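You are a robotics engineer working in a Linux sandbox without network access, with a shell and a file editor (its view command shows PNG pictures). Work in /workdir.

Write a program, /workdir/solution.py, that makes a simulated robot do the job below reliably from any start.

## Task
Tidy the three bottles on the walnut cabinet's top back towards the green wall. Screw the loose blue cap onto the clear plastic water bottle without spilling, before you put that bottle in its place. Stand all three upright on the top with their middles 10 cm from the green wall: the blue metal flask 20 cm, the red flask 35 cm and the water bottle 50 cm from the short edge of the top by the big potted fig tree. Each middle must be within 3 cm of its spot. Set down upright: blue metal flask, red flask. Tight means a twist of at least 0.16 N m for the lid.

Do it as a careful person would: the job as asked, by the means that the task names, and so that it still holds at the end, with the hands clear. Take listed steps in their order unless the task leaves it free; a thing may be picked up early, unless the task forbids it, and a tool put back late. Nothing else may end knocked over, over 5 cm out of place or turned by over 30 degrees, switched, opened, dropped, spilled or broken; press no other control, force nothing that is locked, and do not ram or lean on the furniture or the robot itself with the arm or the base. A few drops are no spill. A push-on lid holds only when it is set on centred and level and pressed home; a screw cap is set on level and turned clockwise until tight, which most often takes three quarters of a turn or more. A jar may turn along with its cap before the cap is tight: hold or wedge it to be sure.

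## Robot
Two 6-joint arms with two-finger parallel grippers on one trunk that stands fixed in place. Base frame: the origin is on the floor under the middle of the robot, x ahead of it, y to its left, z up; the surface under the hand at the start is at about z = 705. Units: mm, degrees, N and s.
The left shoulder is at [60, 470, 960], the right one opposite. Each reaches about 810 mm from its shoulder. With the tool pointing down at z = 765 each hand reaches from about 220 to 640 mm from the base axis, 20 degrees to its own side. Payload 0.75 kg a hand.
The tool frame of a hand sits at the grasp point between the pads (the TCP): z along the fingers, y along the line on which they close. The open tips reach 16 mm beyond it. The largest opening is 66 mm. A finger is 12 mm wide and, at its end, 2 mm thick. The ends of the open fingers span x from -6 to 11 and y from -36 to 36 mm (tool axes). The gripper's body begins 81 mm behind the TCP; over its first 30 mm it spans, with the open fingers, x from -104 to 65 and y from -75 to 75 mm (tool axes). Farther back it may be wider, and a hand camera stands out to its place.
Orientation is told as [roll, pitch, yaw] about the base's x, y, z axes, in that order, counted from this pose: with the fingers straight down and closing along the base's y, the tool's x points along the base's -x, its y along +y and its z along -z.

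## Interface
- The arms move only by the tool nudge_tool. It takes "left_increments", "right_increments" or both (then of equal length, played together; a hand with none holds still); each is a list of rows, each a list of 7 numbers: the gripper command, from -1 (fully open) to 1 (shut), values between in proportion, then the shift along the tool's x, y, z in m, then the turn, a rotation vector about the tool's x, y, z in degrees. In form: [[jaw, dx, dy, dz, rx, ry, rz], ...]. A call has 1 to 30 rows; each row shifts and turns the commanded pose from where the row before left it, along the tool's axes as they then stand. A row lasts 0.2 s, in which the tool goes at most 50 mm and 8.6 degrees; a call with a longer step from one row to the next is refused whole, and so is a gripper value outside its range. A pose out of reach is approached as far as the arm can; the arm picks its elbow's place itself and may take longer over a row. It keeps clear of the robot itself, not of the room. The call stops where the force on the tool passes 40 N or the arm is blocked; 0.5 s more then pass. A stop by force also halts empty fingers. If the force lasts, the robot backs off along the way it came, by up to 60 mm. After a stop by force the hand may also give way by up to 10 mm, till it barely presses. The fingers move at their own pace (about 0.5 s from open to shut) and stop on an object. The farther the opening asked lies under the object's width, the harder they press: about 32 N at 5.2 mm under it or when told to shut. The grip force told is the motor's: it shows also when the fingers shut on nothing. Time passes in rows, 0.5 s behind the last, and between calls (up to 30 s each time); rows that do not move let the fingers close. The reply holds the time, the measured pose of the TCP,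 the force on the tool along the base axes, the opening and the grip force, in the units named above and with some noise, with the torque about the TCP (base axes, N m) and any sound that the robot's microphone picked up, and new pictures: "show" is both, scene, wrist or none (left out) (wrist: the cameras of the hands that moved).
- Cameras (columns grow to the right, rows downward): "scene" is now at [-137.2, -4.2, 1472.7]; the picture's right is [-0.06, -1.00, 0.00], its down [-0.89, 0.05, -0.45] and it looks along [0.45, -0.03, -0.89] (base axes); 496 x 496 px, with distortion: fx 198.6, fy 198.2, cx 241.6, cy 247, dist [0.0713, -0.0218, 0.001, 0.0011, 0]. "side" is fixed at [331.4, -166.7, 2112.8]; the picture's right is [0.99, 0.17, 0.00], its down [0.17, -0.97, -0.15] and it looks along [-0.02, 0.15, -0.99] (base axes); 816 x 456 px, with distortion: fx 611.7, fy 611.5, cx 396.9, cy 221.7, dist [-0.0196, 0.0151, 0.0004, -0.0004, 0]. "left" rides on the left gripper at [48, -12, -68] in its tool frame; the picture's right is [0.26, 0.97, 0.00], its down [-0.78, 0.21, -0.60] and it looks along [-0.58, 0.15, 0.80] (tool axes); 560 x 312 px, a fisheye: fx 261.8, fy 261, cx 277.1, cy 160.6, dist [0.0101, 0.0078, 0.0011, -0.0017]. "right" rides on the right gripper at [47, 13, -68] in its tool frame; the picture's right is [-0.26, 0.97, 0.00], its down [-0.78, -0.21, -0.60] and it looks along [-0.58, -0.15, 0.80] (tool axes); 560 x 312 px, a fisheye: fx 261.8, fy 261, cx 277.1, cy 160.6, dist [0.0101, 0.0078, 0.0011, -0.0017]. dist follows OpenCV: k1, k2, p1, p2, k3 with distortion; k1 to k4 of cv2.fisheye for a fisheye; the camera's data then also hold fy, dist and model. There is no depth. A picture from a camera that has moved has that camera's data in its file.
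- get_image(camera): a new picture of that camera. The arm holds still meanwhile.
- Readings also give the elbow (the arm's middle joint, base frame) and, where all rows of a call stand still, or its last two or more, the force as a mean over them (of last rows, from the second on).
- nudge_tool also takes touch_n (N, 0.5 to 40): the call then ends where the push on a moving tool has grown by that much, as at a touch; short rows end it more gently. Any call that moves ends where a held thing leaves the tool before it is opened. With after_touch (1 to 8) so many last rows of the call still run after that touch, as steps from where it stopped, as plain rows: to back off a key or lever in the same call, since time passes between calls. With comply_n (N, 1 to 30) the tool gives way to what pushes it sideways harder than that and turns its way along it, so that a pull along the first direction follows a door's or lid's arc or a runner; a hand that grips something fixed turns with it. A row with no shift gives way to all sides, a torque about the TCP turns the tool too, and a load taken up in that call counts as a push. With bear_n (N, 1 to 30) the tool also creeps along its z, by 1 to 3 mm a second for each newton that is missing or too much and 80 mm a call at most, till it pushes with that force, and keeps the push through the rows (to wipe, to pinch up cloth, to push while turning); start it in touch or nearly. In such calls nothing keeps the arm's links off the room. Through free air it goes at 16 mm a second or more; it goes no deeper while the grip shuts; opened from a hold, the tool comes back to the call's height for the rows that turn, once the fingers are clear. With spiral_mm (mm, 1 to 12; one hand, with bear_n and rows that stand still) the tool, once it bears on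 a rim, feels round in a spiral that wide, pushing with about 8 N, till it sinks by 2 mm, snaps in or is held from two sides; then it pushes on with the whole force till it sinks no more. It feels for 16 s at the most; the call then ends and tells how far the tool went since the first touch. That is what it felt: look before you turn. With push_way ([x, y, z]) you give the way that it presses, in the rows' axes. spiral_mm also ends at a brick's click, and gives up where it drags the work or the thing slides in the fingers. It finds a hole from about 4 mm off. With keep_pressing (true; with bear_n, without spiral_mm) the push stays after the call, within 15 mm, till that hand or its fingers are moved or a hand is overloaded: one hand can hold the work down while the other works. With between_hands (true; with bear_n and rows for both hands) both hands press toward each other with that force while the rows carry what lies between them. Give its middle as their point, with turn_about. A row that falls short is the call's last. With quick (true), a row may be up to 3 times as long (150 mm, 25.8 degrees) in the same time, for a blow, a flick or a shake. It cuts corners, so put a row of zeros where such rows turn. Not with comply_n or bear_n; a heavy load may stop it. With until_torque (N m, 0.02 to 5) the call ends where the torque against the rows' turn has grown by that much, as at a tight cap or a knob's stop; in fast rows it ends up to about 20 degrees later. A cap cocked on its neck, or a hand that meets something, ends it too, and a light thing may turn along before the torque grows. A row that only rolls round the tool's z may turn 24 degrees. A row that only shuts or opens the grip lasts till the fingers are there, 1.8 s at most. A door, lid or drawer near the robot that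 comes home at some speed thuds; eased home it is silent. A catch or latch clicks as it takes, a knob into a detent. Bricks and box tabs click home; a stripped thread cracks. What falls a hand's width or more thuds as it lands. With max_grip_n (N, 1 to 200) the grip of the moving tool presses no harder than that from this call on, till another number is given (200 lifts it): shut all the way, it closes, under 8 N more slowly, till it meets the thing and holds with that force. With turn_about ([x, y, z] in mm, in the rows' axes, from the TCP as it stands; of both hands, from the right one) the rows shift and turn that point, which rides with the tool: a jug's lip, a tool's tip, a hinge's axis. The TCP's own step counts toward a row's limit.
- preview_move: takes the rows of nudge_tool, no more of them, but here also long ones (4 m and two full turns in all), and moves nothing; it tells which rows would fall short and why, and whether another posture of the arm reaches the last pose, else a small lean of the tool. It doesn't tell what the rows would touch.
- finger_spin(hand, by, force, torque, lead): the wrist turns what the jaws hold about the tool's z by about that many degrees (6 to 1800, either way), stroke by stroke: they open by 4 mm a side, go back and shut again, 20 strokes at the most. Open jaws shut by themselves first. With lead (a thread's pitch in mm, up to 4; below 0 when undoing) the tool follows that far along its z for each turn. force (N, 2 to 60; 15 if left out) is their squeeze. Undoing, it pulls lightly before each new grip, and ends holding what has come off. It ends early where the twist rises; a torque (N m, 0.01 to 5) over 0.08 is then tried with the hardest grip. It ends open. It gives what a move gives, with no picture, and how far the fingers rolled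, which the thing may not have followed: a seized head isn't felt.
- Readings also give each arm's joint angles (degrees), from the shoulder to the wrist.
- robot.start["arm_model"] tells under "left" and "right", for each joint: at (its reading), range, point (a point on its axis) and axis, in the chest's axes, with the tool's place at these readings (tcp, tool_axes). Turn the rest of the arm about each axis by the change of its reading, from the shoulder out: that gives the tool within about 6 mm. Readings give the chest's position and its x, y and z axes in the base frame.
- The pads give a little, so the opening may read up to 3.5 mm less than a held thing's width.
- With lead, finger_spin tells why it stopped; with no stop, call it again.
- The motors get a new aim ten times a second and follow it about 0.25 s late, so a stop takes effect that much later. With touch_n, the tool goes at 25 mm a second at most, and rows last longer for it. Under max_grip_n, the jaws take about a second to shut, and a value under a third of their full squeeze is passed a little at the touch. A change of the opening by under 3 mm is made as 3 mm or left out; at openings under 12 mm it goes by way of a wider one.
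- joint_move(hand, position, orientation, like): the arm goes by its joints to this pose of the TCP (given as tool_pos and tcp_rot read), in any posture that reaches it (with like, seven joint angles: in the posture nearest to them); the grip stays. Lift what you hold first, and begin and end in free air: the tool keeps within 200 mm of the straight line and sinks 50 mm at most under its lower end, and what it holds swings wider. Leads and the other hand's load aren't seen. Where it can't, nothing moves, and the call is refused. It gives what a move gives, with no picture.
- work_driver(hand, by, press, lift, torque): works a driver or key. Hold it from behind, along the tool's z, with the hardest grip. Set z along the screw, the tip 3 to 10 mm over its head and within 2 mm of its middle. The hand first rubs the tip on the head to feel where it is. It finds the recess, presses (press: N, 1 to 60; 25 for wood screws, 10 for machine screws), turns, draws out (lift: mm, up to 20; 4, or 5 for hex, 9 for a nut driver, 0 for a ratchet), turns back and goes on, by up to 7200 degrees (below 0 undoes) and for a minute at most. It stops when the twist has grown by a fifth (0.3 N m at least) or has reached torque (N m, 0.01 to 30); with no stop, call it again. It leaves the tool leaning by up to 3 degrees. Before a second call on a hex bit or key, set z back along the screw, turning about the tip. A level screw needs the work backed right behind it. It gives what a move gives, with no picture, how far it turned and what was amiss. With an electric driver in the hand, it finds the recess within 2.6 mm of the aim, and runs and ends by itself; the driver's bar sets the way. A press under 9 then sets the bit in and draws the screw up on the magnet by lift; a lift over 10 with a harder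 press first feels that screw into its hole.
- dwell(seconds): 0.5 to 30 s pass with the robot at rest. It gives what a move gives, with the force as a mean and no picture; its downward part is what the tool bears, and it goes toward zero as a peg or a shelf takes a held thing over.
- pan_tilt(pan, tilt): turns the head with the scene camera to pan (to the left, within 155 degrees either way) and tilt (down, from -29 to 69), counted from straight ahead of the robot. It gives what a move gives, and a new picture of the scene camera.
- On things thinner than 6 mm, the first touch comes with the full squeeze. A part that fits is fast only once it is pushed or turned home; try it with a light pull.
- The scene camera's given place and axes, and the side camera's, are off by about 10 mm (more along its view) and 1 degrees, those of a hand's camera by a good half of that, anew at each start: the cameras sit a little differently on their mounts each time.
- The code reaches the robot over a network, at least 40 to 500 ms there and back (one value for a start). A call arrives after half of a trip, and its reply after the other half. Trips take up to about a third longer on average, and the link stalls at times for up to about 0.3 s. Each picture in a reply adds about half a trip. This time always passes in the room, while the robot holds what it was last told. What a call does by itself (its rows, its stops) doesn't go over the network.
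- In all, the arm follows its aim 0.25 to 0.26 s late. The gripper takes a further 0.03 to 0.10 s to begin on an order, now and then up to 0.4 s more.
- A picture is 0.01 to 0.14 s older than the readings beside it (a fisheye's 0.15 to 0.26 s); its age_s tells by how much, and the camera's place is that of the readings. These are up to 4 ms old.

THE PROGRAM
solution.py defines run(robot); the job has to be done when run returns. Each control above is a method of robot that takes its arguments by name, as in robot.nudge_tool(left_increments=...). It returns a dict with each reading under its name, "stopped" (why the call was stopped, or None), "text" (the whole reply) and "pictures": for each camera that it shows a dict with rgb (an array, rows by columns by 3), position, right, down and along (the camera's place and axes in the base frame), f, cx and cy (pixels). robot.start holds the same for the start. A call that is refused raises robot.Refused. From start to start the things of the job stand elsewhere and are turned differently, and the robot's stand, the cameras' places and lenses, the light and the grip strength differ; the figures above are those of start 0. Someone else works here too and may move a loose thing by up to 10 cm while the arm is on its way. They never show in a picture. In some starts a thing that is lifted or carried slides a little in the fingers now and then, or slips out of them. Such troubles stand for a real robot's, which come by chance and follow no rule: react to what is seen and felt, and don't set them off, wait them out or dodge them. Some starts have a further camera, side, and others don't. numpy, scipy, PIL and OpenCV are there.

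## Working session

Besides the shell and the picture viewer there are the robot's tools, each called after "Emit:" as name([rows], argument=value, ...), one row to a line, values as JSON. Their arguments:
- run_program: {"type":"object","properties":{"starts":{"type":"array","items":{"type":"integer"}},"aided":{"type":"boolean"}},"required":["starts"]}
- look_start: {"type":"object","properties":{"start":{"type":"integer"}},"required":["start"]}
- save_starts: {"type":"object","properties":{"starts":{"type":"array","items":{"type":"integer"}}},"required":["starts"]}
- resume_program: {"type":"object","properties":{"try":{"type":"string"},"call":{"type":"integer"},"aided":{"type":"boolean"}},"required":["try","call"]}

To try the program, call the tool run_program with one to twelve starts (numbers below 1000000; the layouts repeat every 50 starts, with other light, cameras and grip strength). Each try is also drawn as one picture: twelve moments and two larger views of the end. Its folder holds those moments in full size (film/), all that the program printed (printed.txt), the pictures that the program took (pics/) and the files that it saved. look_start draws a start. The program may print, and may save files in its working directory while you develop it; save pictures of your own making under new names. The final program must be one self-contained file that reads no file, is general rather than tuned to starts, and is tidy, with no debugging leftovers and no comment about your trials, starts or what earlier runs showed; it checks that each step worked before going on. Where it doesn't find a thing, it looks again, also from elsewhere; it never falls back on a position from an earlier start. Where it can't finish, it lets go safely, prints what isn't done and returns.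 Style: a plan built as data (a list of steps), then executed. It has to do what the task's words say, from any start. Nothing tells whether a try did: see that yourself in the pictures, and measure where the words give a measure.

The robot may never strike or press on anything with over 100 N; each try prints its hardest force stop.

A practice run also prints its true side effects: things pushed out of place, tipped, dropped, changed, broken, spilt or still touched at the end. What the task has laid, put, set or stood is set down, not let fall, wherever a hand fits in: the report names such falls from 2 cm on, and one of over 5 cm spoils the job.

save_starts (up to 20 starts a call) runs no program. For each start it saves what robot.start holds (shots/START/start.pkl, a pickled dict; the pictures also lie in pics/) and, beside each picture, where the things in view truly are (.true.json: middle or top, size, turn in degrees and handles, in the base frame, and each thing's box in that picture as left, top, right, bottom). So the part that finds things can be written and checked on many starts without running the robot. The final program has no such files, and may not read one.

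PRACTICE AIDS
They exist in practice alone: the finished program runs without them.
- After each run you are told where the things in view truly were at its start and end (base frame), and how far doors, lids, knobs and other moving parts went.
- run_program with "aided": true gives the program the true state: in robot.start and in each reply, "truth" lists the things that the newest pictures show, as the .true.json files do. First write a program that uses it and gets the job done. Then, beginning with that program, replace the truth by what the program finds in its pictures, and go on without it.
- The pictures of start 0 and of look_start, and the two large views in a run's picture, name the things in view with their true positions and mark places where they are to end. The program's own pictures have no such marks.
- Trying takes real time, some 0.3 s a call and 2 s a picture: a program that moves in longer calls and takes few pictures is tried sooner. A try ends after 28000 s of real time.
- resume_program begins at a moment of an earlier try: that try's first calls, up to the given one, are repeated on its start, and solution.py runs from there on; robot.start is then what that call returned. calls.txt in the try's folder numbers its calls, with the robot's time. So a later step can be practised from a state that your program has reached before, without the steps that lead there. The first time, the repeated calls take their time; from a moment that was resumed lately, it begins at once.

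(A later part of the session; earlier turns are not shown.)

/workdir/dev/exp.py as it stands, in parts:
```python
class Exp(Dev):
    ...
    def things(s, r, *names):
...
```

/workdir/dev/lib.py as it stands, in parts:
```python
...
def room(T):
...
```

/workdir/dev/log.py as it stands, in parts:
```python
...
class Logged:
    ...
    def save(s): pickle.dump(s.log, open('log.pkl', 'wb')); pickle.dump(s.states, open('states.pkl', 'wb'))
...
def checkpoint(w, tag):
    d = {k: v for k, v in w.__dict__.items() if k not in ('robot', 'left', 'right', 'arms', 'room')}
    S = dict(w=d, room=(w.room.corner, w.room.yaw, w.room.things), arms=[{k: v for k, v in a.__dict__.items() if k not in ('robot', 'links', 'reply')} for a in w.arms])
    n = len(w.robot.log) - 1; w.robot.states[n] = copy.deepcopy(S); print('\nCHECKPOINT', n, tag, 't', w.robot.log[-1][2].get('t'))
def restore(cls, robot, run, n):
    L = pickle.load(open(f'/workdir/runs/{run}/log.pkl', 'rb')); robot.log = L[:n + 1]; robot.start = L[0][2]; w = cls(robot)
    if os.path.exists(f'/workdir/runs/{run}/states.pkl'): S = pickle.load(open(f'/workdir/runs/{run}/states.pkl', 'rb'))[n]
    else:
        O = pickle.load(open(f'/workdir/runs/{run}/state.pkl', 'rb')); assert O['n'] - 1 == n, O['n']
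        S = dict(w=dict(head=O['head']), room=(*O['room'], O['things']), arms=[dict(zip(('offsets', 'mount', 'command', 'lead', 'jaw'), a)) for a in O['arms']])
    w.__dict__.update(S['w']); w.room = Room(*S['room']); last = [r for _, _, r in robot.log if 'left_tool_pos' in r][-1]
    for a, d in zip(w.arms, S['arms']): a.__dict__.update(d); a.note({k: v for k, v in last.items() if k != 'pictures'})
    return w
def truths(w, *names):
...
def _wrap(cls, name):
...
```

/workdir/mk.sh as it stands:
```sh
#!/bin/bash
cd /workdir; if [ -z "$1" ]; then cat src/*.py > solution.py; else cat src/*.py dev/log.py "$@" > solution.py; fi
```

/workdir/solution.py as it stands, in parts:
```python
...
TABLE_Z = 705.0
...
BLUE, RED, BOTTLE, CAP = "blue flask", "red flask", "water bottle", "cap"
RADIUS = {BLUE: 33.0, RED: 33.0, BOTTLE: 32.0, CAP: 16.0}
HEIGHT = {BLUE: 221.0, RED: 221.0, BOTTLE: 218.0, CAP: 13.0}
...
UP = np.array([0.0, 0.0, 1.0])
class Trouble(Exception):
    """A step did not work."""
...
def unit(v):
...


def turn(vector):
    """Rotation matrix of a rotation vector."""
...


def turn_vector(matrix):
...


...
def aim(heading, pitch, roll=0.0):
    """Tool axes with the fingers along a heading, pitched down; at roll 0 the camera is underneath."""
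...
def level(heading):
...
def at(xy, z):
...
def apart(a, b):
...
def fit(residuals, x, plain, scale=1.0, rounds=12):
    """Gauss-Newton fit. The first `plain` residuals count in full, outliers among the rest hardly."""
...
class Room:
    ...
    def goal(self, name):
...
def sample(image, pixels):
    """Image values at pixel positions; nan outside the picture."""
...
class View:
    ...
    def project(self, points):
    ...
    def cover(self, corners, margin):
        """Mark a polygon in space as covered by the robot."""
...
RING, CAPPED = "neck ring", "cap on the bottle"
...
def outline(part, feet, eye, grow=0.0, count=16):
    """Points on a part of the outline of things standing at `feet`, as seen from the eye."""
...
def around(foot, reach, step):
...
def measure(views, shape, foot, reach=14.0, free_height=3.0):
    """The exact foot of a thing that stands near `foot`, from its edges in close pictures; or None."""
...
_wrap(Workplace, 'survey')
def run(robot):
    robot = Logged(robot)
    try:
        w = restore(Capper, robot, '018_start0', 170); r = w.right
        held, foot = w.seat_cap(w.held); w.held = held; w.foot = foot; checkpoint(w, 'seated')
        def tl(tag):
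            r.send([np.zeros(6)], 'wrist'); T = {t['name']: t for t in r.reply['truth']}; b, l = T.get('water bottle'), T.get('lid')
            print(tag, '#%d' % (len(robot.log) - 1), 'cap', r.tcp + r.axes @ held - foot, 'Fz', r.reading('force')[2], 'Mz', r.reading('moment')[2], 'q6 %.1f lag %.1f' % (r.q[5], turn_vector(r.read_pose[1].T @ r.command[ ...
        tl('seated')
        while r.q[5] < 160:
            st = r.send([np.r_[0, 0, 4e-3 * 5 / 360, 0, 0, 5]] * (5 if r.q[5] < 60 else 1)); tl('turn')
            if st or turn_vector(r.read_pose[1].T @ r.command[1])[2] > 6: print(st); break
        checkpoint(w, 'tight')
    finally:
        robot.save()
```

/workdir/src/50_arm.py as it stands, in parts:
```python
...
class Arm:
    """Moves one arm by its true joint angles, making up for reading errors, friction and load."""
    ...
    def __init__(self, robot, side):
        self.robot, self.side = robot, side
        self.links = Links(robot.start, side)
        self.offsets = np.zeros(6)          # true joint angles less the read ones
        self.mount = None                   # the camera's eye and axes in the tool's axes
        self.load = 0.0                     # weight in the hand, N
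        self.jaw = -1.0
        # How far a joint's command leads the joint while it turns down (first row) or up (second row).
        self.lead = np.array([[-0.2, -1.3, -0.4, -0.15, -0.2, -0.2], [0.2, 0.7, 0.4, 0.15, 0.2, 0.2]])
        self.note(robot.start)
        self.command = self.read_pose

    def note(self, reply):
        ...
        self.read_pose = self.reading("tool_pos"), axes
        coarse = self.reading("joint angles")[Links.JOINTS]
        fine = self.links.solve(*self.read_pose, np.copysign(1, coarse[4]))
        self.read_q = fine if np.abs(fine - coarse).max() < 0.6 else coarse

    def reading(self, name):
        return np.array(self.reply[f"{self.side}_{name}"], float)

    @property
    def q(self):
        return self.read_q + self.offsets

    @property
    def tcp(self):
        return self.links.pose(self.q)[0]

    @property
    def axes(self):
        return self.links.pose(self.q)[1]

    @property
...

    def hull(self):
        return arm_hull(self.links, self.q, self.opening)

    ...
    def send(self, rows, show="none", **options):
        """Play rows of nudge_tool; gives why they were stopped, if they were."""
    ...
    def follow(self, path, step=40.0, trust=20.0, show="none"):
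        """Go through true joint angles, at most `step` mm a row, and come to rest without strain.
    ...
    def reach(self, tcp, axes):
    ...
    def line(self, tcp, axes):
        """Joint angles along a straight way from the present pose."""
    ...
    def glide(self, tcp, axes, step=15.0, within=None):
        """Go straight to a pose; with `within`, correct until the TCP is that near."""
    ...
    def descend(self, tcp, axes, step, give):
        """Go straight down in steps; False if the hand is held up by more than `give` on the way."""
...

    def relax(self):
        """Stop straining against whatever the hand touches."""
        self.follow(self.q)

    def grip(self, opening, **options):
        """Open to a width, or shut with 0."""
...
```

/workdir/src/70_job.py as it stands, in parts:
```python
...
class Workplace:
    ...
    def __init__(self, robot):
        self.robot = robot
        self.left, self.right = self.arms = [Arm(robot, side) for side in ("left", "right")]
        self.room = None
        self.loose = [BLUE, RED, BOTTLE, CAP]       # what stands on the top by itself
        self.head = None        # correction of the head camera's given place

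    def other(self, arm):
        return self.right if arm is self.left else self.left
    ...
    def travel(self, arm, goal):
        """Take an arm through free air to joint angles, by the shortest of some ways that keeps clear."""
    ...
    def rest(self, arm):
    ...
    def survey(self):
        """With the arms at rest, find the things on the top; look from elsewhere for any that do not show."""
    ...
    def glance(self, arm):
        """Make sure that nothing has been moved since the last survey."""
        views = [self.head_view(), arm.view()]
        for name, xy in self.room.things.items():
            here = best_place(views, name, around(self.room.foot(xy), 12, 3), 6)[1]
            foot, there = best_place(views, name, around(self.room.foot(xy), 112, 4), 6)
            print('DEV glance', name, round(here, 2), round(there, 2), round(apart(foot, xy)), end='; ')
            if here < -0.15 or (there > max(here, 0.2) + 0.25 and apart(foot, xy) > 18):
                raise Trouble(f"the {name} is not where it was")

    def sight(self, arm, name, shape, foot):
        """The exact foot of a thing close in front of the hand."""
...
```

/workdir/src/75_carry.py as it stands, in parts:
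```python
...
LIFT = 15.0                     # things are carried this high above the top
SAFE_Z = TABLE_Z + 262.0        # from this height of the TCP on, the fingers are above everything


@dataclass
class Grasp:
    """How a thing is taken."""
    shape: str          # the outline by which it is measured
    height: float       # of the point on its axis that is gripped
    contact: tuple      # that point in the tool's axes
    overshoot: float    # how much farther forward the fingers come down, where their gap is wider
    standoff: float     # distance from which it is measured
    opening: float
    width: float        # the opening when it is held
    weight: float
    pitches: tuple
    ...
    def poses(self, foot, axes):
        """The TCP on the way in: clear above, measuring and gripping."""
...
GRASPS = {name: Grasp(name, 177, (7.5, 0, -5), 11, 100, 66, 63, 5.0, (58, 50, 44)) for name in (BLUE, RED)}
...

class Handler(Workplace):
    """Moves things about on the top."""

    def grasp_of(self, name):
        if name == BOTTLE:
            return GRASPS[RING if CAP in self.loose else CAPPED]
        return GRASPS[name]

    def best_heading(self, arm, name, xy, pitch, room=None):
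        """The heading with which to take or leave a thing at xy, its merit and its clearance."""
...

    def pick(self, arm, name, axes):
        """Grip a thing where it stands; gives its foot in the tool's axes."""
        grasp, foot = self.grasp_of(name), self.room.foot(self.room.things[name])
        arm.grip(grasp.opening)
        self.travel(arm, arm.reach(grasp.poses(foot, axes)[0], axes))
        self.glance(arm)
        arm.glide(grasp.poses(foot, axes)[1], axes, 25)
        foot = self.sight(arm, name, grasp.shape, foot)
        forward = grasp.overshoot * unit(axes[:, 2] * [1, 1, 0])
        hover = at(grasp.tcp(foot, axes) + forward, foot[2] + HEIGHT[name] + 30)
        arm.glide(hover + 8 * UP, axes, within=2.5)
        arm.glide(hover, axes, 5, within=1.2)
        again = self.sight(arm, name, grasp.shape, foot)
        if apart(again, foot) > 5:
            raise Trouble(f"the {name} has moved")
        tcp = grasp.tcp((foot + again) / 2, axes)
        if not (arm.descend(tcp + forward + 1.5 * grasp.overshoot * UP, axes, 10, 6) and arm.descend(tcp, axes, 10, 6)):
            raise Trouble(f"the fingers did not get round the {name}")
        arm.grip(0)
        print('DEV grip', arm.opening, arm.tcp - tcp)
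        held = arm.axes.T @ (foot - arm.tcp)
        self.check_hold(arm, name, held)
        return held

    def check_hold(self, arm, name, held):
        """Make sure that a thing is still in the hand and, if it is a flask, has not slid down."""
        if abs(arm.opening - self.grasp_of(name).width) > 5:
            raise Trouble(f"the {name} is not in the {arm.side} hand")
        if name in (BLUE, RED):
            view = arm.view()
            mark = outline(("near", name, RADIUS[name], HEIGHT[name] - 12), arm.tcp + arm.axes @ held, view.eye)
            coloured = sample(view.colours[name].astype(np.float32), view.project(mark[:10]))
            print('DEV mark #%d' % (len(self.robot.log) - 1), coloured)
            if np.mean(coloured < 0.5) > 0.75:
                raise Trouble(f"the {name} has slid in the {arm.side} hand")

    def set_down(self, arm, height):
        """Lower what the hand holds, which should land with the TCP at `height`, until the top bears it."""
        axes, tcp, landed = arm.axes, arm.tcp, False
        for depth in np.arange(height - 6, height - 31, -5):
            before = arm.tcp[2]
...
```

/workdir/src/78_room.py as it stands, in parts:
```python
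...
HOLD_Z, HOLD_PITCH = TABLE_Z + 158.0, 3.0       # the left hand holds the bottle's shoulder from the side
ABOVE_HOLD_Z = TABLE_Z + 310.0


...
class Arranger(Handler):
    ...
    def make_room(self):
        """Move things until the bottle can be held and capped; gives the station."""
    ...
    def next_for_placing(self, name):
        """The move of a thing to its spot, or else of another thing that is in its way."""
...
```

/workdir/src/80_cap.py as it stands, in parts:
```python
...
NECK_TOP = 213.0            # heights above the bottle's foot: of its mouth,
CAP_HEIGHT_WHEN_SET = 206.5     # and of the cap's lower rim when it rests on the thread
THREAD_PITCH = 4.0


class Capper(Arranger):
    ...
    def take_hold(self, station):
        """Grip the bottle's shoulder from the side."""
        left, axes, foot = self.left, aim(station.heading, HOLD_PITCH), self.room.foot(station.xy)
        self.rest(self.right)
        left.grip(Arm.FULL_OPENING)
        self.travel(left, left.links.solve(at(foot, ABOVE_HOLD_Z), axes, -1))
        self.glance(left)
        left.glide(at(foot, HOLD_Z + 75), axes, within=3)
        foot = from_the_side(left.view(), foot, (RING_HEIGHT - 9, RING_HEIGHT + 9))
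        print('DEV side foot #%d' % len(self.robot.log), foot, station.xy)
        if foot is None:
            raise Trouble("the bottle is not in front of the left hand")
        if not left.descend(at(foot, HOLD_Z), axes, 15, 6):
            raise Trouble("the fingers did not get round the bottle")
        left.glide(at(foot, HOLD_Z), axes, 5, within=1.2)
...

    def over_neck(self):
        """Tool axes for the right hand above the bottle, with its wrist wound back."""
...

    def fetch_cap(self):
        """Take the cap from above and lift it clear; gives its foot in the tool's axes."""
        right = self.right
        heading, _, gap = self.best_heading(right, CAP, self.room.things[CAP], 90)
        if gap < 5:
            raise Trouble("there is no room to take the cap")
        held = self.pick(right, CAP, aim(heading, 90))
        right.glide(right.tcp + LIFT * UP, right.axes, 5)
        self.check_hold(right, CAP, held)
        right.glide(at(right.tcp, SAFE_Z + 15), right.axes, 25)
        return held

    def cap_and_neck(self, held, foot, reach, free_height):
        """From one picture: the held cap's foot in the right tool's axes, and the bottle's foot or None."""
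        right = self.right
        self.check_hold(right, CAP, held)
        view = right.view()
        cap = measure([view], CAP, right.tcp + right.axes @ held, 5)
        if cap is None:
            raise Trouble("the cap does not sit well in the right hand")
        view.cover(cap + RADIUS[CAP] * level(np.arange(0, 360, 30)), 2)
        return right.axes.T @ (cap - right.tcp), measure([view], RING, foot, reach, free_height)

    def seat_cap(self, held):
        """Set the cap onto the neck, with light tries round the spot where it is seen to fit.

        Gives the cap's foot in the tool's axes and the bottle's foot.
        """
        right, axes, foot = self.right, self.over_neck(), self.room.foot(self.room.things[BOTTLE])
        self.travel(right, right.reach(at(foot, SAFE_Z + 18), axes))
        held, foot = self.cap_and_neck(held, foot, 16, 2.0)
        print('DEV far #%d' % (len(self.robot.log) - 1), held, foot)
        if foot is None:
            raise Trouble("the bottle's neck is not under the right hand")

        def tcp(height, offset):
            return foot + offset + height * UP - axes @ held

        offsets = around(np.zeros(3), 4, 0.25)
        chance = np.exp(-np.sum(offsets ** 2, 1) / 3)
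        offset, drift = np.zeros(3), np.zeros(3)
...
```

View /workdir/runs/022_start0/film.png

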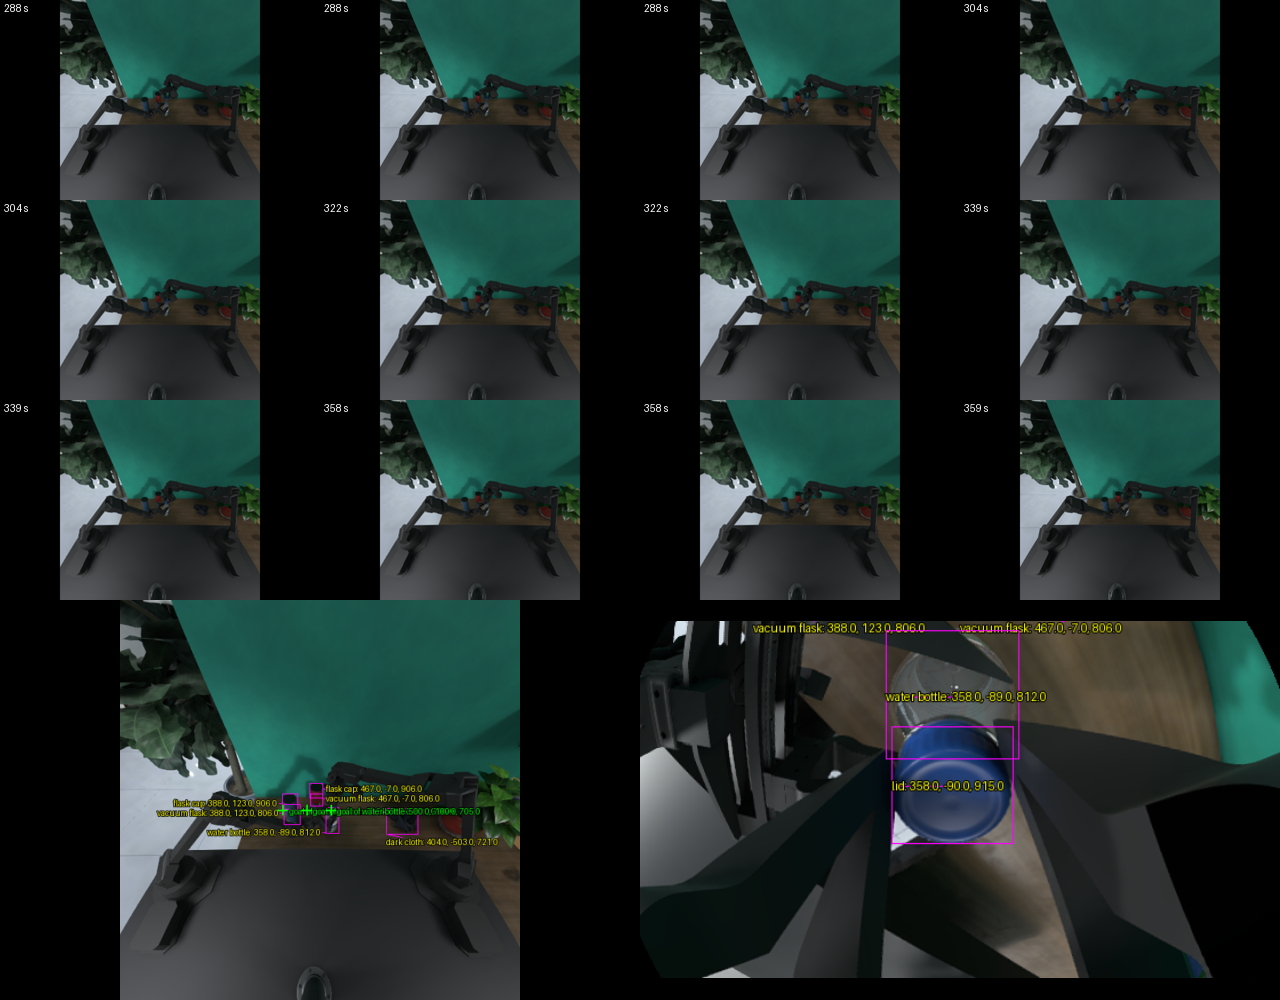

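```bash
cd /workdir && df -h . | tail -1 && du -sh runs && python3 - <<'EOF'
import re
def sub(path, old, new, count=1):
    s=open(path).read(); assert old in s, (path, old); open(path,'w').write(s.replace(old,new,count))

sub('src/50_arm.py','''        self.load = 0.0                     # weight in the hand, N
''','''        self.load = 0.0                     # weight in the hand, N
        self.hold = None                    # what it has picked up
''')
sub('src/50_arm.py','''    def relax(self):''','''    def twist(self, angle, pivot, pitch):
        """Roll the hand about a point in its axes, following a thread; gives the twist that it then bears, N m."""
        count = int(abs(angle) / 5.01) + 1
        spin = np.array([0, 0, angle / count])
        shift = pivot - turn(spin) @ pivot + pitch * spin / 360
        stopped = self.send([np.r_[shift / 1000, spin]] * count + [np.zeros(6)])
        if stopped:
            raise Trouble(f"the {self.side} arm was stopped: {stopped}")
        lag = turn_vector(self.read_pose[1].T @ self.command[1])[2]
        print('DEV twist q6 %.1f lag %.2f Mz %.2f Fz %.1f' % (self.q[5], lag, self.reading("moment")[2], self.reading("force")[2]), self.tcp + self.axes @ pivot)
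        return (lag * self.STIFFNESS[5] - self.reading("moment") @ self.axes[:, 2]) / 2

    def relax(self):''')

sub('src/70_job.py','''        self.head = None        # correction of the head camera's given place
''','''        self.head = None        # correction of the head camera's given place
        self.doubted = {}       # where things stood when a glance seemed to show them moved
''')
sub('src/70_job.py','''            if here < -0.15 or (there > max(here, 0.2) + 0.25 and apart(foot, xy) > 18):
                raise''','''            moved = here < -0.15 or (there > max(here, 0.2) + 0.25 and apart(foot, xy) > 18)
            if moved and not (name in self.doubted and apart(self.doubted[name], xy) < 12):
                self.doubted[name] = xy
                raise''')

sub('src/75_carry.py','''class Handler(Workplace):''','''@dataclass
class Hold:
    """A thing in a hand: its foot in the tool's axes, and the TCP, axes and leads with which it was taken."""
    name: str
    foot: np.ndarray
    tcp: np.ndarray
    axes: np.ndarray
    lead: np.ndarray


class Handler(Workplace):''')
s=open('src/75_carry.py').read()
s=s[:s.index('    def pick(self')]+'''    def pick(self, arm, name, axes):
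        """Grip a thing where it stands."""
        grasp, foot = self.grasp_of(name), self.room.foot(self.room.things[name])
        arm.grip(grasp.opening)
        self.travel(arm, arm.reach(grasp.poses(foot, axes)[0], axes))
        self.glance(arm)
        arm.glide(grasp.poses(foot, axes)[1], axes, 25)
        foot = self.sight(arm, name, grasp.shape, foot)
        forward = grasp.overshoot * unit(axes[:, 2] * [1, 1, 0])
        hover = at(grasp.tcp(foot, axes) + forward, foot[2] + HEIGHT[name] + 30)
        arm.glide(hover + 8 * UP, axes, within=2.5)
        arm.glide(hover, axes, 5, within=1.2)
        again = self.sight(arm, name, grasp.shape, foot)
        if apart(again, foot) > 5:
            raise Trouble(f"the {name} has moved")
        tcp = grasp.tcp((foot + again) / 2, axes)
        if not (arm.descend(tcp + forward + 1.5 * grasp.overshoot * UP, axes, 10, 6) and arm.descend(tcp, axes, 10, 6)):
            raise Trouble(f"the fingers did not get round the {name}")
        arm.grip(0)
        print('DEV grip', arm.opening, arm.tcp - tcp)
        arm.hold = Hold(name, arm.axes.T @ (foot - arm.tcp), arm.tcp, axes, arm.lead.copy())
        self.check_hold(arm)

    def still_holds(self, arm):
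        return arm.hold is not None and abs(arm.opening - self.grasp_of(arm.hold.name).width) < 5

    def check_hold(self, arm):
        """Make sure that the thing is still in the hand and, if it is a flask, has not slid down."""
        name = arm.hold.name
        if not self.still_holds(arm):
            raise Trouble(f"the {name} is not in the {arm.side} hand")
        if name in (BLUE, RED):
            view = arm.view()
            mark = outline(("near", name, RADIUS[name], HEIGHT[name] - 12), arm.held_foot, view.eye)
            coloured = sample(view.colours[name].astype(np.float32), view.project(mark[:10]))
            print('DEV mark #%d' % (len(self.robot.log) - 1), np.mean(coloured < 0.5).round(1), end='; ')
            if np.mean(coloured < 0.5) > 0.75:
                raise Trouble(f"the {name} has slid in the {arm.side} hand")

    def set_down(self, arm):
        """Lower what the hand holds until the top bears it; False if it does not meet the top."""
        axes, tcp, landed = arm.axes, arm.tcp, False
        height = tcp[2] - arm.held_foot[2] + self.room.corner[2]
        for depth in np.arange(height - 6, height - 31, -5):
            before = arm.tcp[2]
            arm.follow(arm.line(at(tcp, depth), axes), 4, trust=0)
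            print('DEV   set', round(depth - height), arm.tcp - at(tcp, height), arm.reading('force'))
            landed = before - arm.tcp[2] < 2 and arm.tcp[2] - depth > 6
            if landed:
                break
        arm.load = 0.0
        arm.relax()
        self.room.things[arm.hold.name] = arm.held_foot[:2]
        return landed

    def let_go(self, arm):
        """Open the fingers and rise clear of the things."""
        if arm.hold:
            arm.lead = arm.hold.lead
        opening = self.grasp_of(arm.hold.name).opening if arm.hold else Arm.FULL_OPENING
        if arm.jaw > 0.9:
            arm.grip(opening)
        arm.hold, arm.load = None, 0.0
        tcp, axes = arm.tcp, arm.axes
        clear = SAFE_Z - 10 if axes[2, 2] < -0.5 else SAFE_Z_FROM_THE_SIDE
        if tcp[2] < clear - 5:
            arm.glide(tcp + 25 * UP, axes, 8)
            arm.glide(at(tcp, max(clear, tcp[2] + 35)), axes, 20)

    def move(self, carry):
        """Carry a thing just above the top to its new place and set it down there."""
        arm, name = carry.arm, carry.name
        self.pick(arm, name, carry.axes[0])
        fade = np.linspace(1, 0, len(carry.feet))[:, None]
        feet = at(carry.feet + fade * (arm.held_foot - carry.feet[0]), arm.held_foot[2] + LIFT)
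        tcps = feet - carry.axes @ arm.hold.foot
        arm.load = carry.grasp.weight
        arm.glide(tcps[0], carry.axes[0], 5, within=4)
        print('DEV lifted', arm.tcp - tcps[0], arm.opening)
        legs = int(np.linalg.norm(np.diff(feet, axis=0), axis=1).sum() / 35) + 1
        for leg in np.array_split(np.arange(1, len(feet)), legs):
            self.check_hold(arm)
            arm.follow(arm.reach(tcps[leg], carry.axes[leg]), 12)
            print('DEV leg', arm.tcp - tcps[leg[-1]], arm.opening, arm.reading('force'))
        arm.glide(tcps[-1], carry.axes[-1], 5, within=2.5)
        self.check_hold(arm)
        if not self.set_down(arm):
            raise Trouble(f"the {name} did not meet the top")
        self.let_go(arm)
        self.doubted.clear()


'''
s=s.replace('''SAFE_Z = TABLE_Z + 262.0        # from this height of the TCP on, the fingers are above everything
''','''SAFE_Z = TABLE_Z + 262.0        # from this height of the TCP on, the fingers are above everything
SAFE_Z_FROM_THE_SIDE = TABLE_Z + 310.0      # the same for a level hand, whose camera hangs below it
''')
open('src/75_carry.py','w').write(s)
sub('src/50_arm.py','''    def hull(self):''','''    @property
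    def held_foot(self):
        return self.tcp + self.axes @ self.hold.foot

    def hull(self):''')
s=open('src/78_room.py').read().replace('ABOVE_HOLD_Z = TABLE_Z + 310.0\n','').replace('ABOVE_HOLD_Z','SAFE_Z_FROM_THE_SIDE'); open('src/78_room.py','w').write(s)

s=open('src/80_cap.py').read().replace('ABOVE_HOLD_Z','SAFE_Z_FROM_THE_SIDE')
s=s.replace('THREAD_PITCH = 4.0\n','''THREAD_PITCH = 4.0
SNUG_TWIST, FIRM_TWIST = 0.2, 0.38       # N m, with the wrist's own friction
''')
s=s[:s.index('    def fetch_cap(self')]+'''    def fetch_cap(self):
        """Take the cap from above and lift it clear."""
        right = self.right
        heading, _, gap = self.best_heading(right, CAP, self.room.things[CAP], 90)
        if gap < 5:
            raise Trouble("there is no room to take the cap")
        self.pick(right, CAP, aim(heading, 90))
        right.glide(right.tcp + LIFT * UP, right.axes, 5)
        self.check_hold(right)
        right.glide(at(right.tcp, SAFE_Z + 15), right.axes, 25)

    def cap_and_neck(self, foot, reach, free_height):
        """From one picture, learn how the cap sits in the right hand; gives the bottle's foot or None."""
        right = self.right
        self.check_hold(right)
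        view = right.view()
        cap = measure([view], CAP, right.held_foot, 5)
        if cap is None:
            raise Trouble("the cap does not sit well in the right hand")
        right.hold.foot = right.axes.T @ (cap - right.tcp)
        view.cover(cap + RADIUS[CAP] * level(np.arange(0, 360, 30)), 2)
        return measure([view], RING, foot, reach, free_height)

    def seat_cap(self):
        """Set the cap onto the neck, with light tries round the spot where it is seen to fit."""
        right, axes, foot = self.right, self.over_neck(), self.room.foot(self.room.things[BOTTLE])
        self.travel(right, right.reach(at(foot, SAFE_Z + 18), axes))
        foot = self.cap_and_neck(foot, 16, 2.0)
        print('DEV far #%d' % (len(self.robot.log) - 1), right.hold.foot, foot)
        if foot is None:
            raise Trouble("the bottle's neck is not under the right hand")

        def tcp(height, offset):
            return foot + offset + height * UP - axes @ right.hold.foot

        offsets = around(np.zeros(3), 4, 0.25)
        chance = np.exp(-np.sum(offsets ** 2, 1) / 3)
        offset, drift = np.zeros(3), np.zeros(3)
        right.glide(tcp(NECK_TOP + 15, offset), axes, 10)
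        for _ in range(16):
            right.glide(tcp(NECK_TOP + 7, offset), axes, 4, within=1.5)
            seen = self.cap_and_neck(foot, 5, 0.2)
            foot = foot if seen is None else seen
            offset = offsets[((cdist(offsets, offsets) < 0.9) @ chance).argmax()]
            right.glide(tcp(NECK_TOP + 3, offset - drift), axes, 2, within=0.5)
            print('DEV hover #%d' % (len(self.robot.log) - 1), seen, 'offset', offset, 'drift', drift, 'at', right.tcp - tcp(0, 0))
            for height in (NECK_TOP - 4, NECK_TOP - 10):
                right.follow(right.line(tcp(height, offset - drift), axes), 2, trust=0)
                print('DEV   peck', right.tcp - tcp(0, 0), right.reading('force'))
            if right.held_foot[2] - foot[2] < (NECK_TOP + CAP_HEIGHT_WHEN_SET) / 2:
                return
            seen = self.cap_and_neck(foot, 5, 0.2)
            landed = at(right.held_foot - (foot if seen is None else seen), 0)
            print('DEV   landed #%d' % (len(self.robot.log) - 1), landed, right.hold.foot, seen)
            chance[apart(offsets, landed) < 1.1] *= 0.15
            drift = np.clip(drift + 0.5 * (landed - offset), -2, 2)
            foot = at(foot, foot[2] + np.clip(right.held_foot[2] - NECK_TOP - foot[2], -1, 1))
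            right.glide(right.tcp + 5 * UP, axes, 4)
        raise Trouble("the cap does not go onto the neck")

    def wind_back(self):
        """Take a new grip on the cap with the wrist wound back."""
        right, pivot = self.right, self.right.hold.foot
        right.grip(GRASPS[CAP].opening)
        right.twist(-150 - right.q[5], pivot, 0)
        right.grip(0)
        self.check_hold(right)

    def screw_cap(self):
        """Turn the seated cap clockwise until it is firm, or until it has long been snug and slips in a grip."""
        right, pivot = self.right, self.right.hold.foot
        turned, twist, snug = 0.0, 0.0, 0.0
        while twist < FIRM_TWIST and snug < 50:
            if turned > 900:
                raise Trouble("the cap does not get tight")
            if right.q[5] > 158:
                self.wind_back()
            step = 5 if twist > SNUG_TWIST / 2 else 15
            twist = right.twist(step, pivot, THREAD_PITCH)
            turned += step
            snug = snug + step if twist > SNUG_TWIST else 0
            self.check_hold(right)
        print('DEV screwed', turned, twist, snug)
        if turned - snug < 120:
            right.twist(-turned, pivot, THREAD_PITCH)
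            raise Trouble("the cap jams on the neck")
        right.relax()
        self.room.things[BOTTLE] = right.held_foot[:2]
        self.loose.remove(CAP)
        del self.room.things[CAP]

    def put_cap_back(self):
        """Bring the held cap back to just above where it was taken."""
        right, hold = self.right, self.right.hold
        if right.tcp[2] > hold.tcp[2] + 2 * LIFT:
            right.glide(at(right.tcp, SAFE_Z + 15), right.axes, 6)
            self.travel(right, right.reach(at(hold.tcp, SAFE_Z + 15), hold.axes))
            right.glide(hold.tcp + LIFT * UP, hold.axes, within=3)


'''
open('src/80_cap.py','w').write(s)

open('src/90_plan.py','w').write('''# ---------------------------------------------------------------- the job

NEAR_ENOUGH = 14.0      # from its spot, for a thing to be left alone
TRIES = 6


class Job(Capper):
    """The steps of the plan. Each starts from a fresh look and may be repeated."""

    def cap_bottle(self):
        if CAP in self.loose:
            self.survey()
            self.take_hold(self.make_room())
            self.fetch_cap()
            self.seat_cap()
            self.screw_cap()
        self.let_go(self.right)
        self.let_go(self.left)

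    def off_its_spot(self, name):
        return apart(self.room.things[name], self.room.goal(name)) > NEAR_ENOUGH

    def stand(self, *names):
        """Bring things to their spots, one after the other, until a look shows them all there."""
        for _ in range(8):
            self.survey()
            name = next(filter(self.off_its_spot, names), None)
            if not name:
                return
            self.move(self.next_for_placing(name))
        raise Trouble(f"the {name} does not stay on its spot")

    def free_hands(self):
        """Set down whatever is held, and take both hands clear."""
        for arm in (self.right, self.left):
            if self.still_holds(arm) and arm.hold.name in self.loose:
                if arm.hold.name == CAP:
                    self.put_cap_back()
                self.set_down(arm)
            self.let_go(arm)
        for arm in self.arms:
            self.rest(arm)

    def attempt(self, action, *arguments):
        """Do something; say what went wrong if it fails."""
        try:
            action(self, *arguments)
        except (Trouble, self.robot.Refused, np.linalg.LinAlgError) as trouble:
            print(f"Trouble: {trouble}.")
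            print('DEV trouble at #%d' % (len(self.robot.log) - 1), traceback.format_exc().count('File'), [l.split(' in ')[-1] for l in traceback.format_exc().splitlines() if 'File' in l])
            return False
        return True

    def carry_out(self, action, arguments):
        """Try a step until it works, freeing the hands after each failure."""
        for _ in range(TRIES):
            if self.attempt(action, *arguments):
                return True
            if self.room and not any(self.attempt(Job.free_hands) for _ in range(3)):
                break
        return False


PLAN = [("find the wall and the top's short edge", Job.calibrate),
        ("screw the cap onto the water bottle", Job.cap_bottle),
        ("stand the blue flask on its spot", Job.stand, BLUE),
        ("stand the red flask on its spot", Job.stand, RED),
        ("stand the water bottle on its spot", Job.stand, BOTTLE),
        ("check the whole row", Job.stand, BLUE, RED, BOTTLE)]


def run(robot):
    job = Job(robot)
    for number, (title, action, *arguments) in enumerate(PLAN):
        if not job.carry_out(action, arguments):
            print("Not done: " + "; ".join(step[0] for step in PLAN[number:]) + ".")
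            return
        print(f"Done: {title}.")
''')
open('mk.sh','w').write('''#!/bin/bash
cd /workdir; if [ -z "$1" ]; then cat src/*.py | grep -v "^ *print('DEV" > solution.py; else cat src/*.py dev/log.py "$@" > solution.py; fi; python3 -m py_compile solution.py
''')
open('dev/full.py','w').write('''_run = run
def run(robot):
    robot = Logged(robot)
    try: _run(robot)
    finally: robot.save(); print('END t', [r for _, _, r in robot.log if 't' in r][-1]['t'], 'calls', len(robot.log))
''')
s=open('dev/log.py').read()
s+='''_wrap(Capper, 'take_hold'); _wrap(Capper, 'fetch_cap'); _wrap(Capper, 'seat_cap'); _wrap(Capper, 'screw_cap')
def resume(job, first):
    for number, (title, action, *arguments) in list(enumerate(PLAN))[first:]:
        if not job.carry_out(action, arguments): print('Not done', title); return
        print('Done', title)
'''
open('dev/log.py','w').write(s)
open('dev/x8.py','w').write('''def run(robot):
    robot = Logged(robot)
    try:
        w = restore(Job, robot, '022_start0', 184); r = w.right
        r.hold = Hold(CAP, w.held, r.tcp, r.axes, r.lead.copy())
        w.screw_cap(); print(truths(w))
        resume(w, 1)
    finally:
        robot.save()
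''')
EOF
./mk.sh dev/x8.py
```

```text
/dev/vda        252G  2.4G   79G   3% /
851M	runs
```

Emit:
resume_program(try="022_start0", call=184, aided=true)

```text
start 0: the program crashed; ended at 362 s after 38 calls; force stops 4, the hardest at 40 N; side effects: none; picture: runs/023_start0/film.png
truly, at the start (base frame, mm): vacuum flask middle [388.0, 123.0, 806.0], turned 4.0 degrees; narrow walnut top top [410.0, 69.0, 705.0], turned -90.0 degrees; vacuum flask middle [342.0, -34.0, 806.0], turned 63.0 degrees; water bottle middle [340.0, -124.0, 811.0], turned -90.0 degrees; flask cap middle [388.0, 123.0, 906.0], turned 4.0 degrees; flask cap middle [342.0, -34.0, 906.0], turned 63.0 degrees; lid middle [300.0, -222.0, 711.0], turned -90.0 degrees; dark cloth middle [404.0, -503.0, 721.0], its own corners [[384.0, -483.0, 706.0], [333.0, -540.0, 721.0], [461.0, -610.0, 706.0], [463.0, -463.0, 706.0]], 37% lying open
truly, at the end (base frame, mm): vacuum flask middle [388.0, 123.0, 806.0], turned 4.0 degrees; narrow walnut top top [410.0, 69.0, 705.0], turned -90.0 degrees; vacuum flask middle [467.0, -7.0, 806.0], turned 102.0 degrees; water bottle middle [362.0, -87.0, 811.0], turned -91.0 degrees; lid middle [362.0, -87.0, 915.0], turned 179.0 degrees; flask cap middle [467.0, -7.0, 906.0], turned 102.0 degrees; flask cap middle [388.0, 123.0, 906.0], turned 4.0 degrees
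]
DEV twist q6 108.9 lag 1.03 Mz 0.24 Fz 11.1 [368.1 -85.6 907.4]
DEV twist q6 113.9 lag 1.03 Mz 0.28 Fz 5.5 [368.  -85.5 907.4]
DEV twist q6 119.0 lag 1.04 Mz 0.34 Fz 4.3 [368.  -85.4 907.3]
DEV twist q6 123.6 lag 1.35 Mz 0.33 Fz 9.8 [368.1 -85.  907.1]
DEV twist q6 128.1 lag 1.96 Mz 0.50 Fz 7.9 [367.8 -84.7 907.1]
DEV screwed 280.0 0.4260826010613292 40

CHECKPOINT 207 screw_cap t 337.1
[('vacuum flask', [388.0, 123.0, 806.0], 4.0, 0), ('vacuum flask', [467.0, -7.0, 806.0], 102.0, 0), ('water bottle', [363.0, -87.0, 812.0], -91.0, 0), ('lid', [363.0, -87.0, 915.0], 179.0, 0)]
Trouble: the left arm was stopped: stopped in row 10 (left hand): the force on the tool passed its limit at 40 N (the readings are from after the stop) (hand on the other arm); the commanded pose is now the measured one.
DEV trouble at #214 5 ['attempt', 'cap_bottle', 'let_go', 'glide', 'follow']
Trouble: the left arm was stopped: stopped in row 6 (left hand): the force on the tool passed its limit at 40 N (the readings are from after the stop) (hand on the other arm); the commanded pose is now the measured one.
DEV trouble at #216 5 ['attempt', 'free_hands', 'let_go', 'glide', 'follow']
Trouble: the left arm was stopped: stopped in row 4 (left hand): the force on the tool passed its limit at 40 N (the readings are from after the stop) (hand on the other arm); the commanded pose is now the measured one.
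DEV trouble at #219 5 ['attempt', 'free_hands', 'rest', 'travel', 'follow']
Trouble: the left arm was stopped: stopped in row 6 (left hand): the force on the tool passed its limit at 40 N (the readings are from after the stop) (hand on the other arm); the commanded pose is now the measured one.
DEV trouble at #222 5 ['attempt', 'free_hands', 'rest', 'travel', 'follow']
Not done screw the cap onto the water bottle
Traceback (most recent call last):
  File "solution.py", line 1573, in run
    robot.save()
    ~~~~~~~~~~^^
  File "solution.py", line 1536, in save
    def save(s): pickle.dump(s.log, open('log.pkl', 'wb')); pickle.dump(s.states, open('states.pkl', 'wb'))
                                                            ~~~~~~~~~~~^^^^^^^^^^^^^^^^^^^^^^^^^^^^^^^^^^^^
_pickle.PicklingError: Can't pickle <class '<run_path>.Hold'>: import of module '<run_path>' failed
```

```bash
cd /workdir && cat > dev/ed.py <<'EOF'
def sub(path, old, new, count=1):
    path='/workdir/'+path; s=open(path).read(); assert old in s, (path, old); open(path,'w').write(s.replace(old,new,count))
EOF
python3 - <<'EOF'
exec(open('/workdir/dev/ed.py').read())
sub('src/90_plan.py','''        self.let_go(self.right)
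        self.let_go(self.left)
''','''        self.free_hands()
''')
sub('src/90_plan.py','''            self.let_go(arm)
        for arm in self.arms:
            self.rest(arm)
''','''            self.let_go(arm)
            self.rest(arm)
''')
sub('src/90_plan.py','''if self.still_holds(arm) and arm.hold.name in self.loose:''','''if self.still_holds(arm) and arm.hold.name in self.loose:''')
sub('dev/log.py',"arms=[{k: v for k, v in a.__dict__.items()","arms=[{k: (v.__dict__ if isinstance(v, Hold) else v) for k, v in a.__dict__.items()")
sub('dev/log.py',"a.__dict__.update(d); a.note(","a.__dict__.update(d); a.hold = a.hold and Hold(**a.hold); a.note(")
EOF
./mk.sh dev/x8.py; grep twist runs/023_start0/printed.txt
```

```text
DEV twist q6 -135.4 lag 0.55 Mz 0.10 Fz -0.6 [367.3 -84.3 910.3]
DEV twist q6 -120.0 lag 0.03 Mz 0.06 Fz 2.8 [367.4 -84.6 910.1]
DEV twist q6 -105.0 lag 0.12 Mz 0.10 Fz 1.3 [367.3 -84.7 910. ]
DEV twist q6 -90.2 lag 0.32 Mz 0.08 Fz -2.5 [367.4 -84.8 909.9]
DEV twist q6 -75.0 lag 0.23 Mz 0.08 Fz 0.1 [367.2 -85.  909.4]
DEV twist q6 -59.8 lag 0.05 Mz 0.03 Fz 0.7 [367.2 -85.3 909.2]
DEV twist q6 -44.9 lag 0.17 Mz 0.07 Fz -1.6 [367.2 -85.5 909.1]
DEV twist q6 -30.0 lag 0.19 Mz 0.12 Fz -1.8 [367.1 -85.9 908.9]
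DEV twist q6 -14.9 lag 0.10 Mz 0.18 Fz -5.7 [367.  -86.2 908.9]
DEV twist q6 0.1 lag 0.20 Mz 0.16 Fz -4.1 [367.2 -86.4 908.8]
DEV twist q6 15.0 lag 0.19 Mz 0.11 Fz -6.4 [367.4 -86.4 908.4]
DEV twist q6 29.9 lag 0.27 Mz 0.08 Fz -4.1 [367.6 -86.3 908.2]
DEV twist q6 44.9 lag 0.24 Mz 0.12 Fz -1.3 [367.8 -86.3 908. ]
DEV twist q6 59.8 lag 0.22 Mz 0.10 Fz -3.0 [368.  -86.1 907.9]
DEV twist q6 74.8 lag 0.21 Mz 0.12 Fz -2.3 [368.  -86.1 907.8]
DEV twist q6 89.9 lag 0.11 Mz 0.07 Fz 5.0 [368.2 -85.8 907.6]
DEV twist q6 104.2 lag 0.82 Mz 0.26 Fz -1.4 [368.1 -85.8 907.5]
DEV twist q6 108.9 lag 1.03 Mz 0.24 Fz 11.1 [368.1 -85.6 907.4]
DEV twist q6 113.9 lag 1.03 Mz 0.28 Fz 5.5 [368.  -85.5 907.4]
DEV twist q6 119.0 lag 1.04 Mz 0.34 Fz 4.3 [368.  -85.4 907.3]
DEV twist q6 123.6 lag 1.35 Mz 0.33 Fz 9.8 [368.1 -85.  907.1]
DEV twist q6 128.1 lag 1.96 Mz 0.50 Fz 7.9 [367.8 -84.7 907.1]
```

Emit:
resume_program(try="022_start0", call=184, aided=true)

```text
start 0: the program ran to its end; ended at 616 s after 203 calls; force stops 0; side effects: none; picture: runs/024_start0/film.png
truly, at the start (base frame, mm): vacuum flask middle [388.0, 123.0, 806.0], turned 4.0 degrees; narrow walnut top top [410.0, 69.0, 705.0], turned -90.0 degrees; vacuum flask middle [342.0, -34.0, 806.0], turned 63.0 degrees; water bottle middle [340.0, -124.0, 811.0], turned -90.0 degrees; flask cap middle [388.0, 123.0, 906.0], turned 4.0 degrees; flask cap middle [342.0, -34.0, 906.0], turned 63.0 degrees; lid middle [300.0, -222.0, 711.0], turned -90.0 degrees; dark cloth middle [404.0, -503.0, 721.0], its own corners [[384.0, -483.0, 706.0], [333.0, -540.0, 721.0], [461.0, -610.0, 706.0], [463.0, -463.0, 706.0]], 37% lying open
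truly, at the end (base frame, mm): vacuum flask middle [504.0, 198.0, 806.0], turned 14.0 degrees; narrow walnut top top [410.0, 69.0, 705.0], turned -90.0 degrees; vacuum flask middle [507.0, 48.0, 806.0], turned 130.0 degrees; water bottle middle [503.0, -98.0, 811.0], turned -102.0 degrees; flask cap middle [504.0, 198.0, 906.0], turned 14.0 degrees; dark cloth middle [404.0, -503.0, 721.0], its own corners [[384.0, -483.0, 706.0], [333.0, -540.0, 721.0], [461.0, -610.0, 706.0], [463.0, -463.0, 706.0]], 37% lying open
.6 -3. ] [ 10.4 -11.6   0.9]
DEV   down [487.  -18.4 910. ] [-0.6  0.6 -0. ] [-8.6 10.7 -4.1]
DEV   down [486.9 -18.5 900.3] [ 0.6 -0.1  1.2] [ 10.1 -10.3   0.8]
DEV   down [484.9 -15.8 895.6] [-0.5  0.2  2.1] [ 6.1 -6.7  0.6]
DEV   down [482.3 -13.  889.7] [-0.1 -0.1  0.9] [ 1.4 -0.7 -2.4]
DEV   down [479.7 -10.2 883.8] [-0.8 -0.5 -1.8] [  9.3 -10.   -0.1]
DEV grip 62.2 [-0.6 -0.2 -1.8]
DEV mark #328 0.3; DEV lifted [ 1.3 -1.5  2.2] 62.2
DEV mark #331 0.2; DEV leg [ 2.7 -0.3  0.2] 62.2 [ 5.9 -7.  -4.4]
DEV mark #333 0.1; DEV leg [2.3 1.8 2.6] 62.2 [ 2.6 -2.9 -4. ]
DEV mark #337 0.2; DEV   set -6 [ 2.4 -1.   3.5] [-0.6  3.3 -2.2]
DEV   set -11 [ 2.7 -2.7  3. ] [ 6.7 -6.6  1.3]
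DEV survey {'blue flask': ([505.0, 202.0], 1.05), 'red flask': ([506.0, 58.0], 0.85), 'water bottle': ([369.0, -82.0], 3.74)}

CHECKPOINT 346 survey t 553.9
Done stand the red flask on its spot
DEV survey {'blue flask': ([507.0, 202.0], 1.07), 'red flask': ([507.0, 58.0], 0.85), 'water bottle': ([369.0, -82.0], 3.72)}

CHECKPOINT 347 survey t None
DEV plan water bottle right pitch 62 headings 51 40 gap 46 via [437.2 -90.7] to [507.  -96.5]
DEV glance blue flask 0.78 0.78 6; DEV glance red flask 1.4 1.4 8; DEV glance water bottle 1.74 1.74 6; DEV measure cap on the bottle [1.0] 78 79 [0.36, 0.35, 0.47]; DEV sight #354 water bottle [370.3 -82.6 702.3]
DEV measure cap on the bottle [1.0] 76 77 [0.21, 0.2, 0.29]; DEV sight #364 water bottle [369.4 -83.3 702.9]
DEV   down [367.5 -85.6 943.4] [ 0.1 -0.2 -0.7] [-4.6 -5.5 -5.4]
DEV   down [367.4 -85.8 935.5] [-0.4  1.  -0.2] [ 1.3  2.2 -1.5]
DEV   down [367.3 -86.  927.5] [ 0.9 -0.3 -0.5] [ 1.2  2.  -1.6]
DEV   down [367.2 -86.3 919.5] [ 0.8 -0.1  0.7] [-1.5  0.7 -2.1]
DEV   down [367.2 -86.3 919.5] [ 1.  -1.4 -1.2] [-0.6 -0.8 -1.3]
DEV grip 30.0 [ 0.8 -1.2 -1.1]
DEV lifted [-0.1  0.7 -3.2] 30.0
DEV leg [-0.4  0.7  1.1] 30.0 [-3.  -4.7 -5.9]
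DEV leg [-0.1  0.2  1.2] 30.0 [ 1.5  2.3 -3.6]
DEV leg [-0.1 -1.  -0.7] 30.0 [-10.  -8.  -9.]
DEV leg [-0.4  1.   1.6] 30.0 [-4.3 -1.9 -4.8]
DEV   set -6 [ 1.4  1.6 -1.3] [-6.5 -5.1 -7.2]
DEV   set -11 [ 3.2  3.2 -1.4] [ 6.4  7.  -0.9]
DEV survey {'blue flask': ([504.0, 204.0], 1.39), 'red flask': ([513.0, 50.0], 1.5), 'water bottle': ([512.0, -92.0], 1.6)}

CHECKPOINT 386 survey t 615.0
Done stand the water bottle on its spot
DEV survey {'blue flask': ([504.0, 204.0], 1.39), 'red flask': ([513.0, 49.0], 1.52), 'water bottle': ([511.0, -92.0], 1.6)}

CHECKPOINT 387 survey t None
Done check the whole row
```

View /workdir/runs/024_start0/film.png

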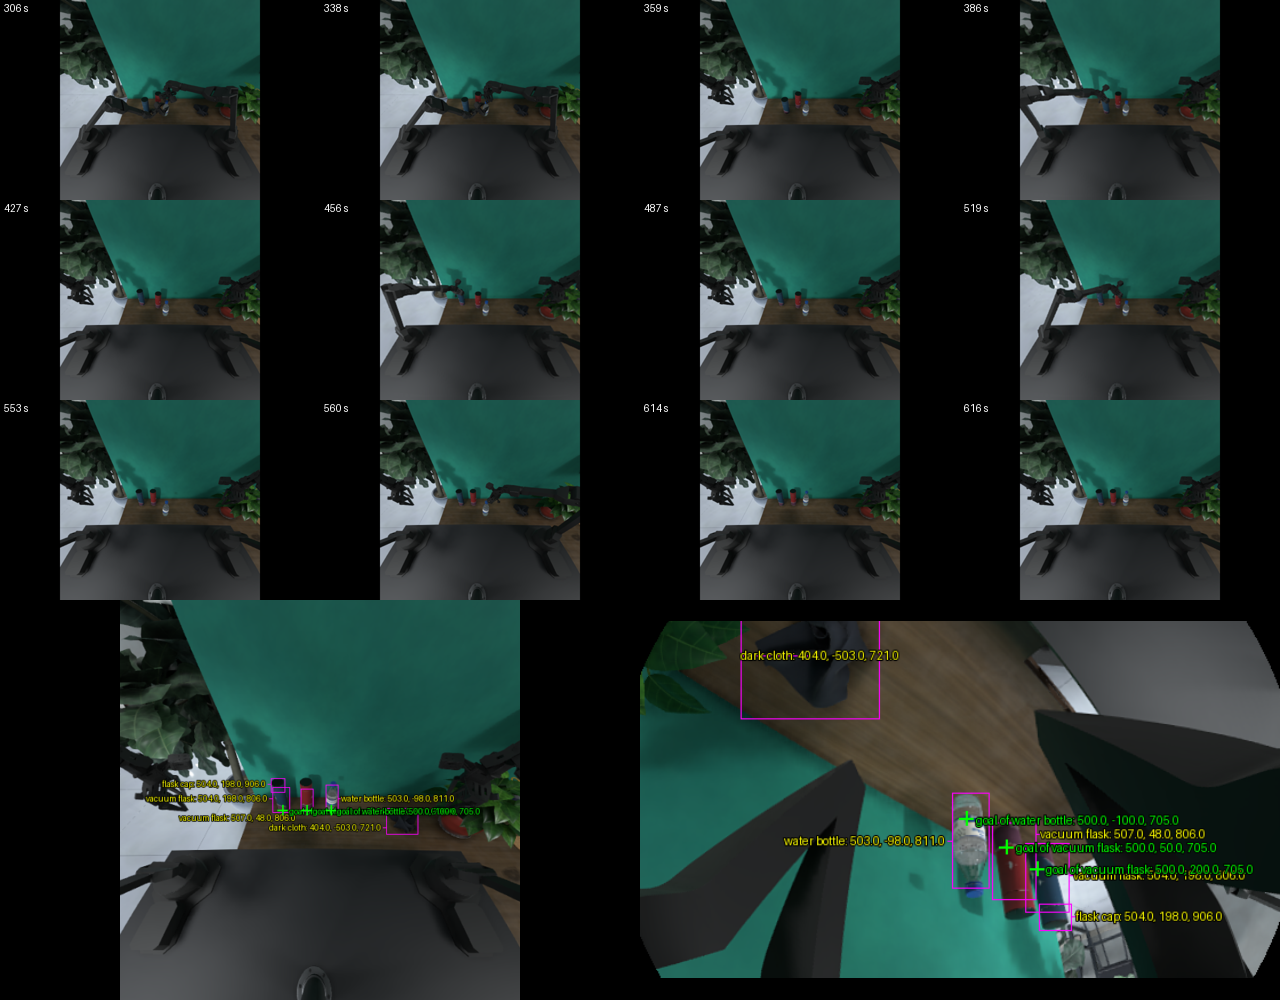

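```bash
cd /workdir && time python3 dev/plansim.py 2>&1 | tail -45
```

```text
Traceback (most recent call last):
  File "/workdir/dev/plansim.py", line 23, in <module>
    with contextlib.redirect_stdout(io.StringIO()): o=sim(mk(i))
                                                      ~~~^^^^^^^
  File "/workdir/dev/plansim.py", line 12, in sim
    st=w.make_room(); out.append('CAP h%d g%d c%d'%(st.heading,w.room.clearance(*st.hand,but=[BOTTLE]),w.cap_gap(w.room.things[CAP],st.xy,st.hand))); w.loose.remove(CAP); del w.room.things[CAP]
  File "/workdir/src/78_room.py", line 105, in make_room
    self.survey()
    ~~~~~~~~~~~^^
  File "/workdir/src/70_job.py", line 110, in survey
    views, known = [self.head_view(), self.left.view(), self.right.view()], self.room.things
                    ~~~~~~~~~~~~~~^^
  File "/workdir/src/70_job.py", line 58, in head_view
    view = View(self.robot.get_image(camera="scene")["pictures"]["scene"]).nudged(self.head)
                ^^^^^^^^^^^^^^^^^^^^
AttributeError: 'Fake' object has no attribute 'get_image'
real	0m1.925s
user	0m1.745s
sys	0m0.225s
```

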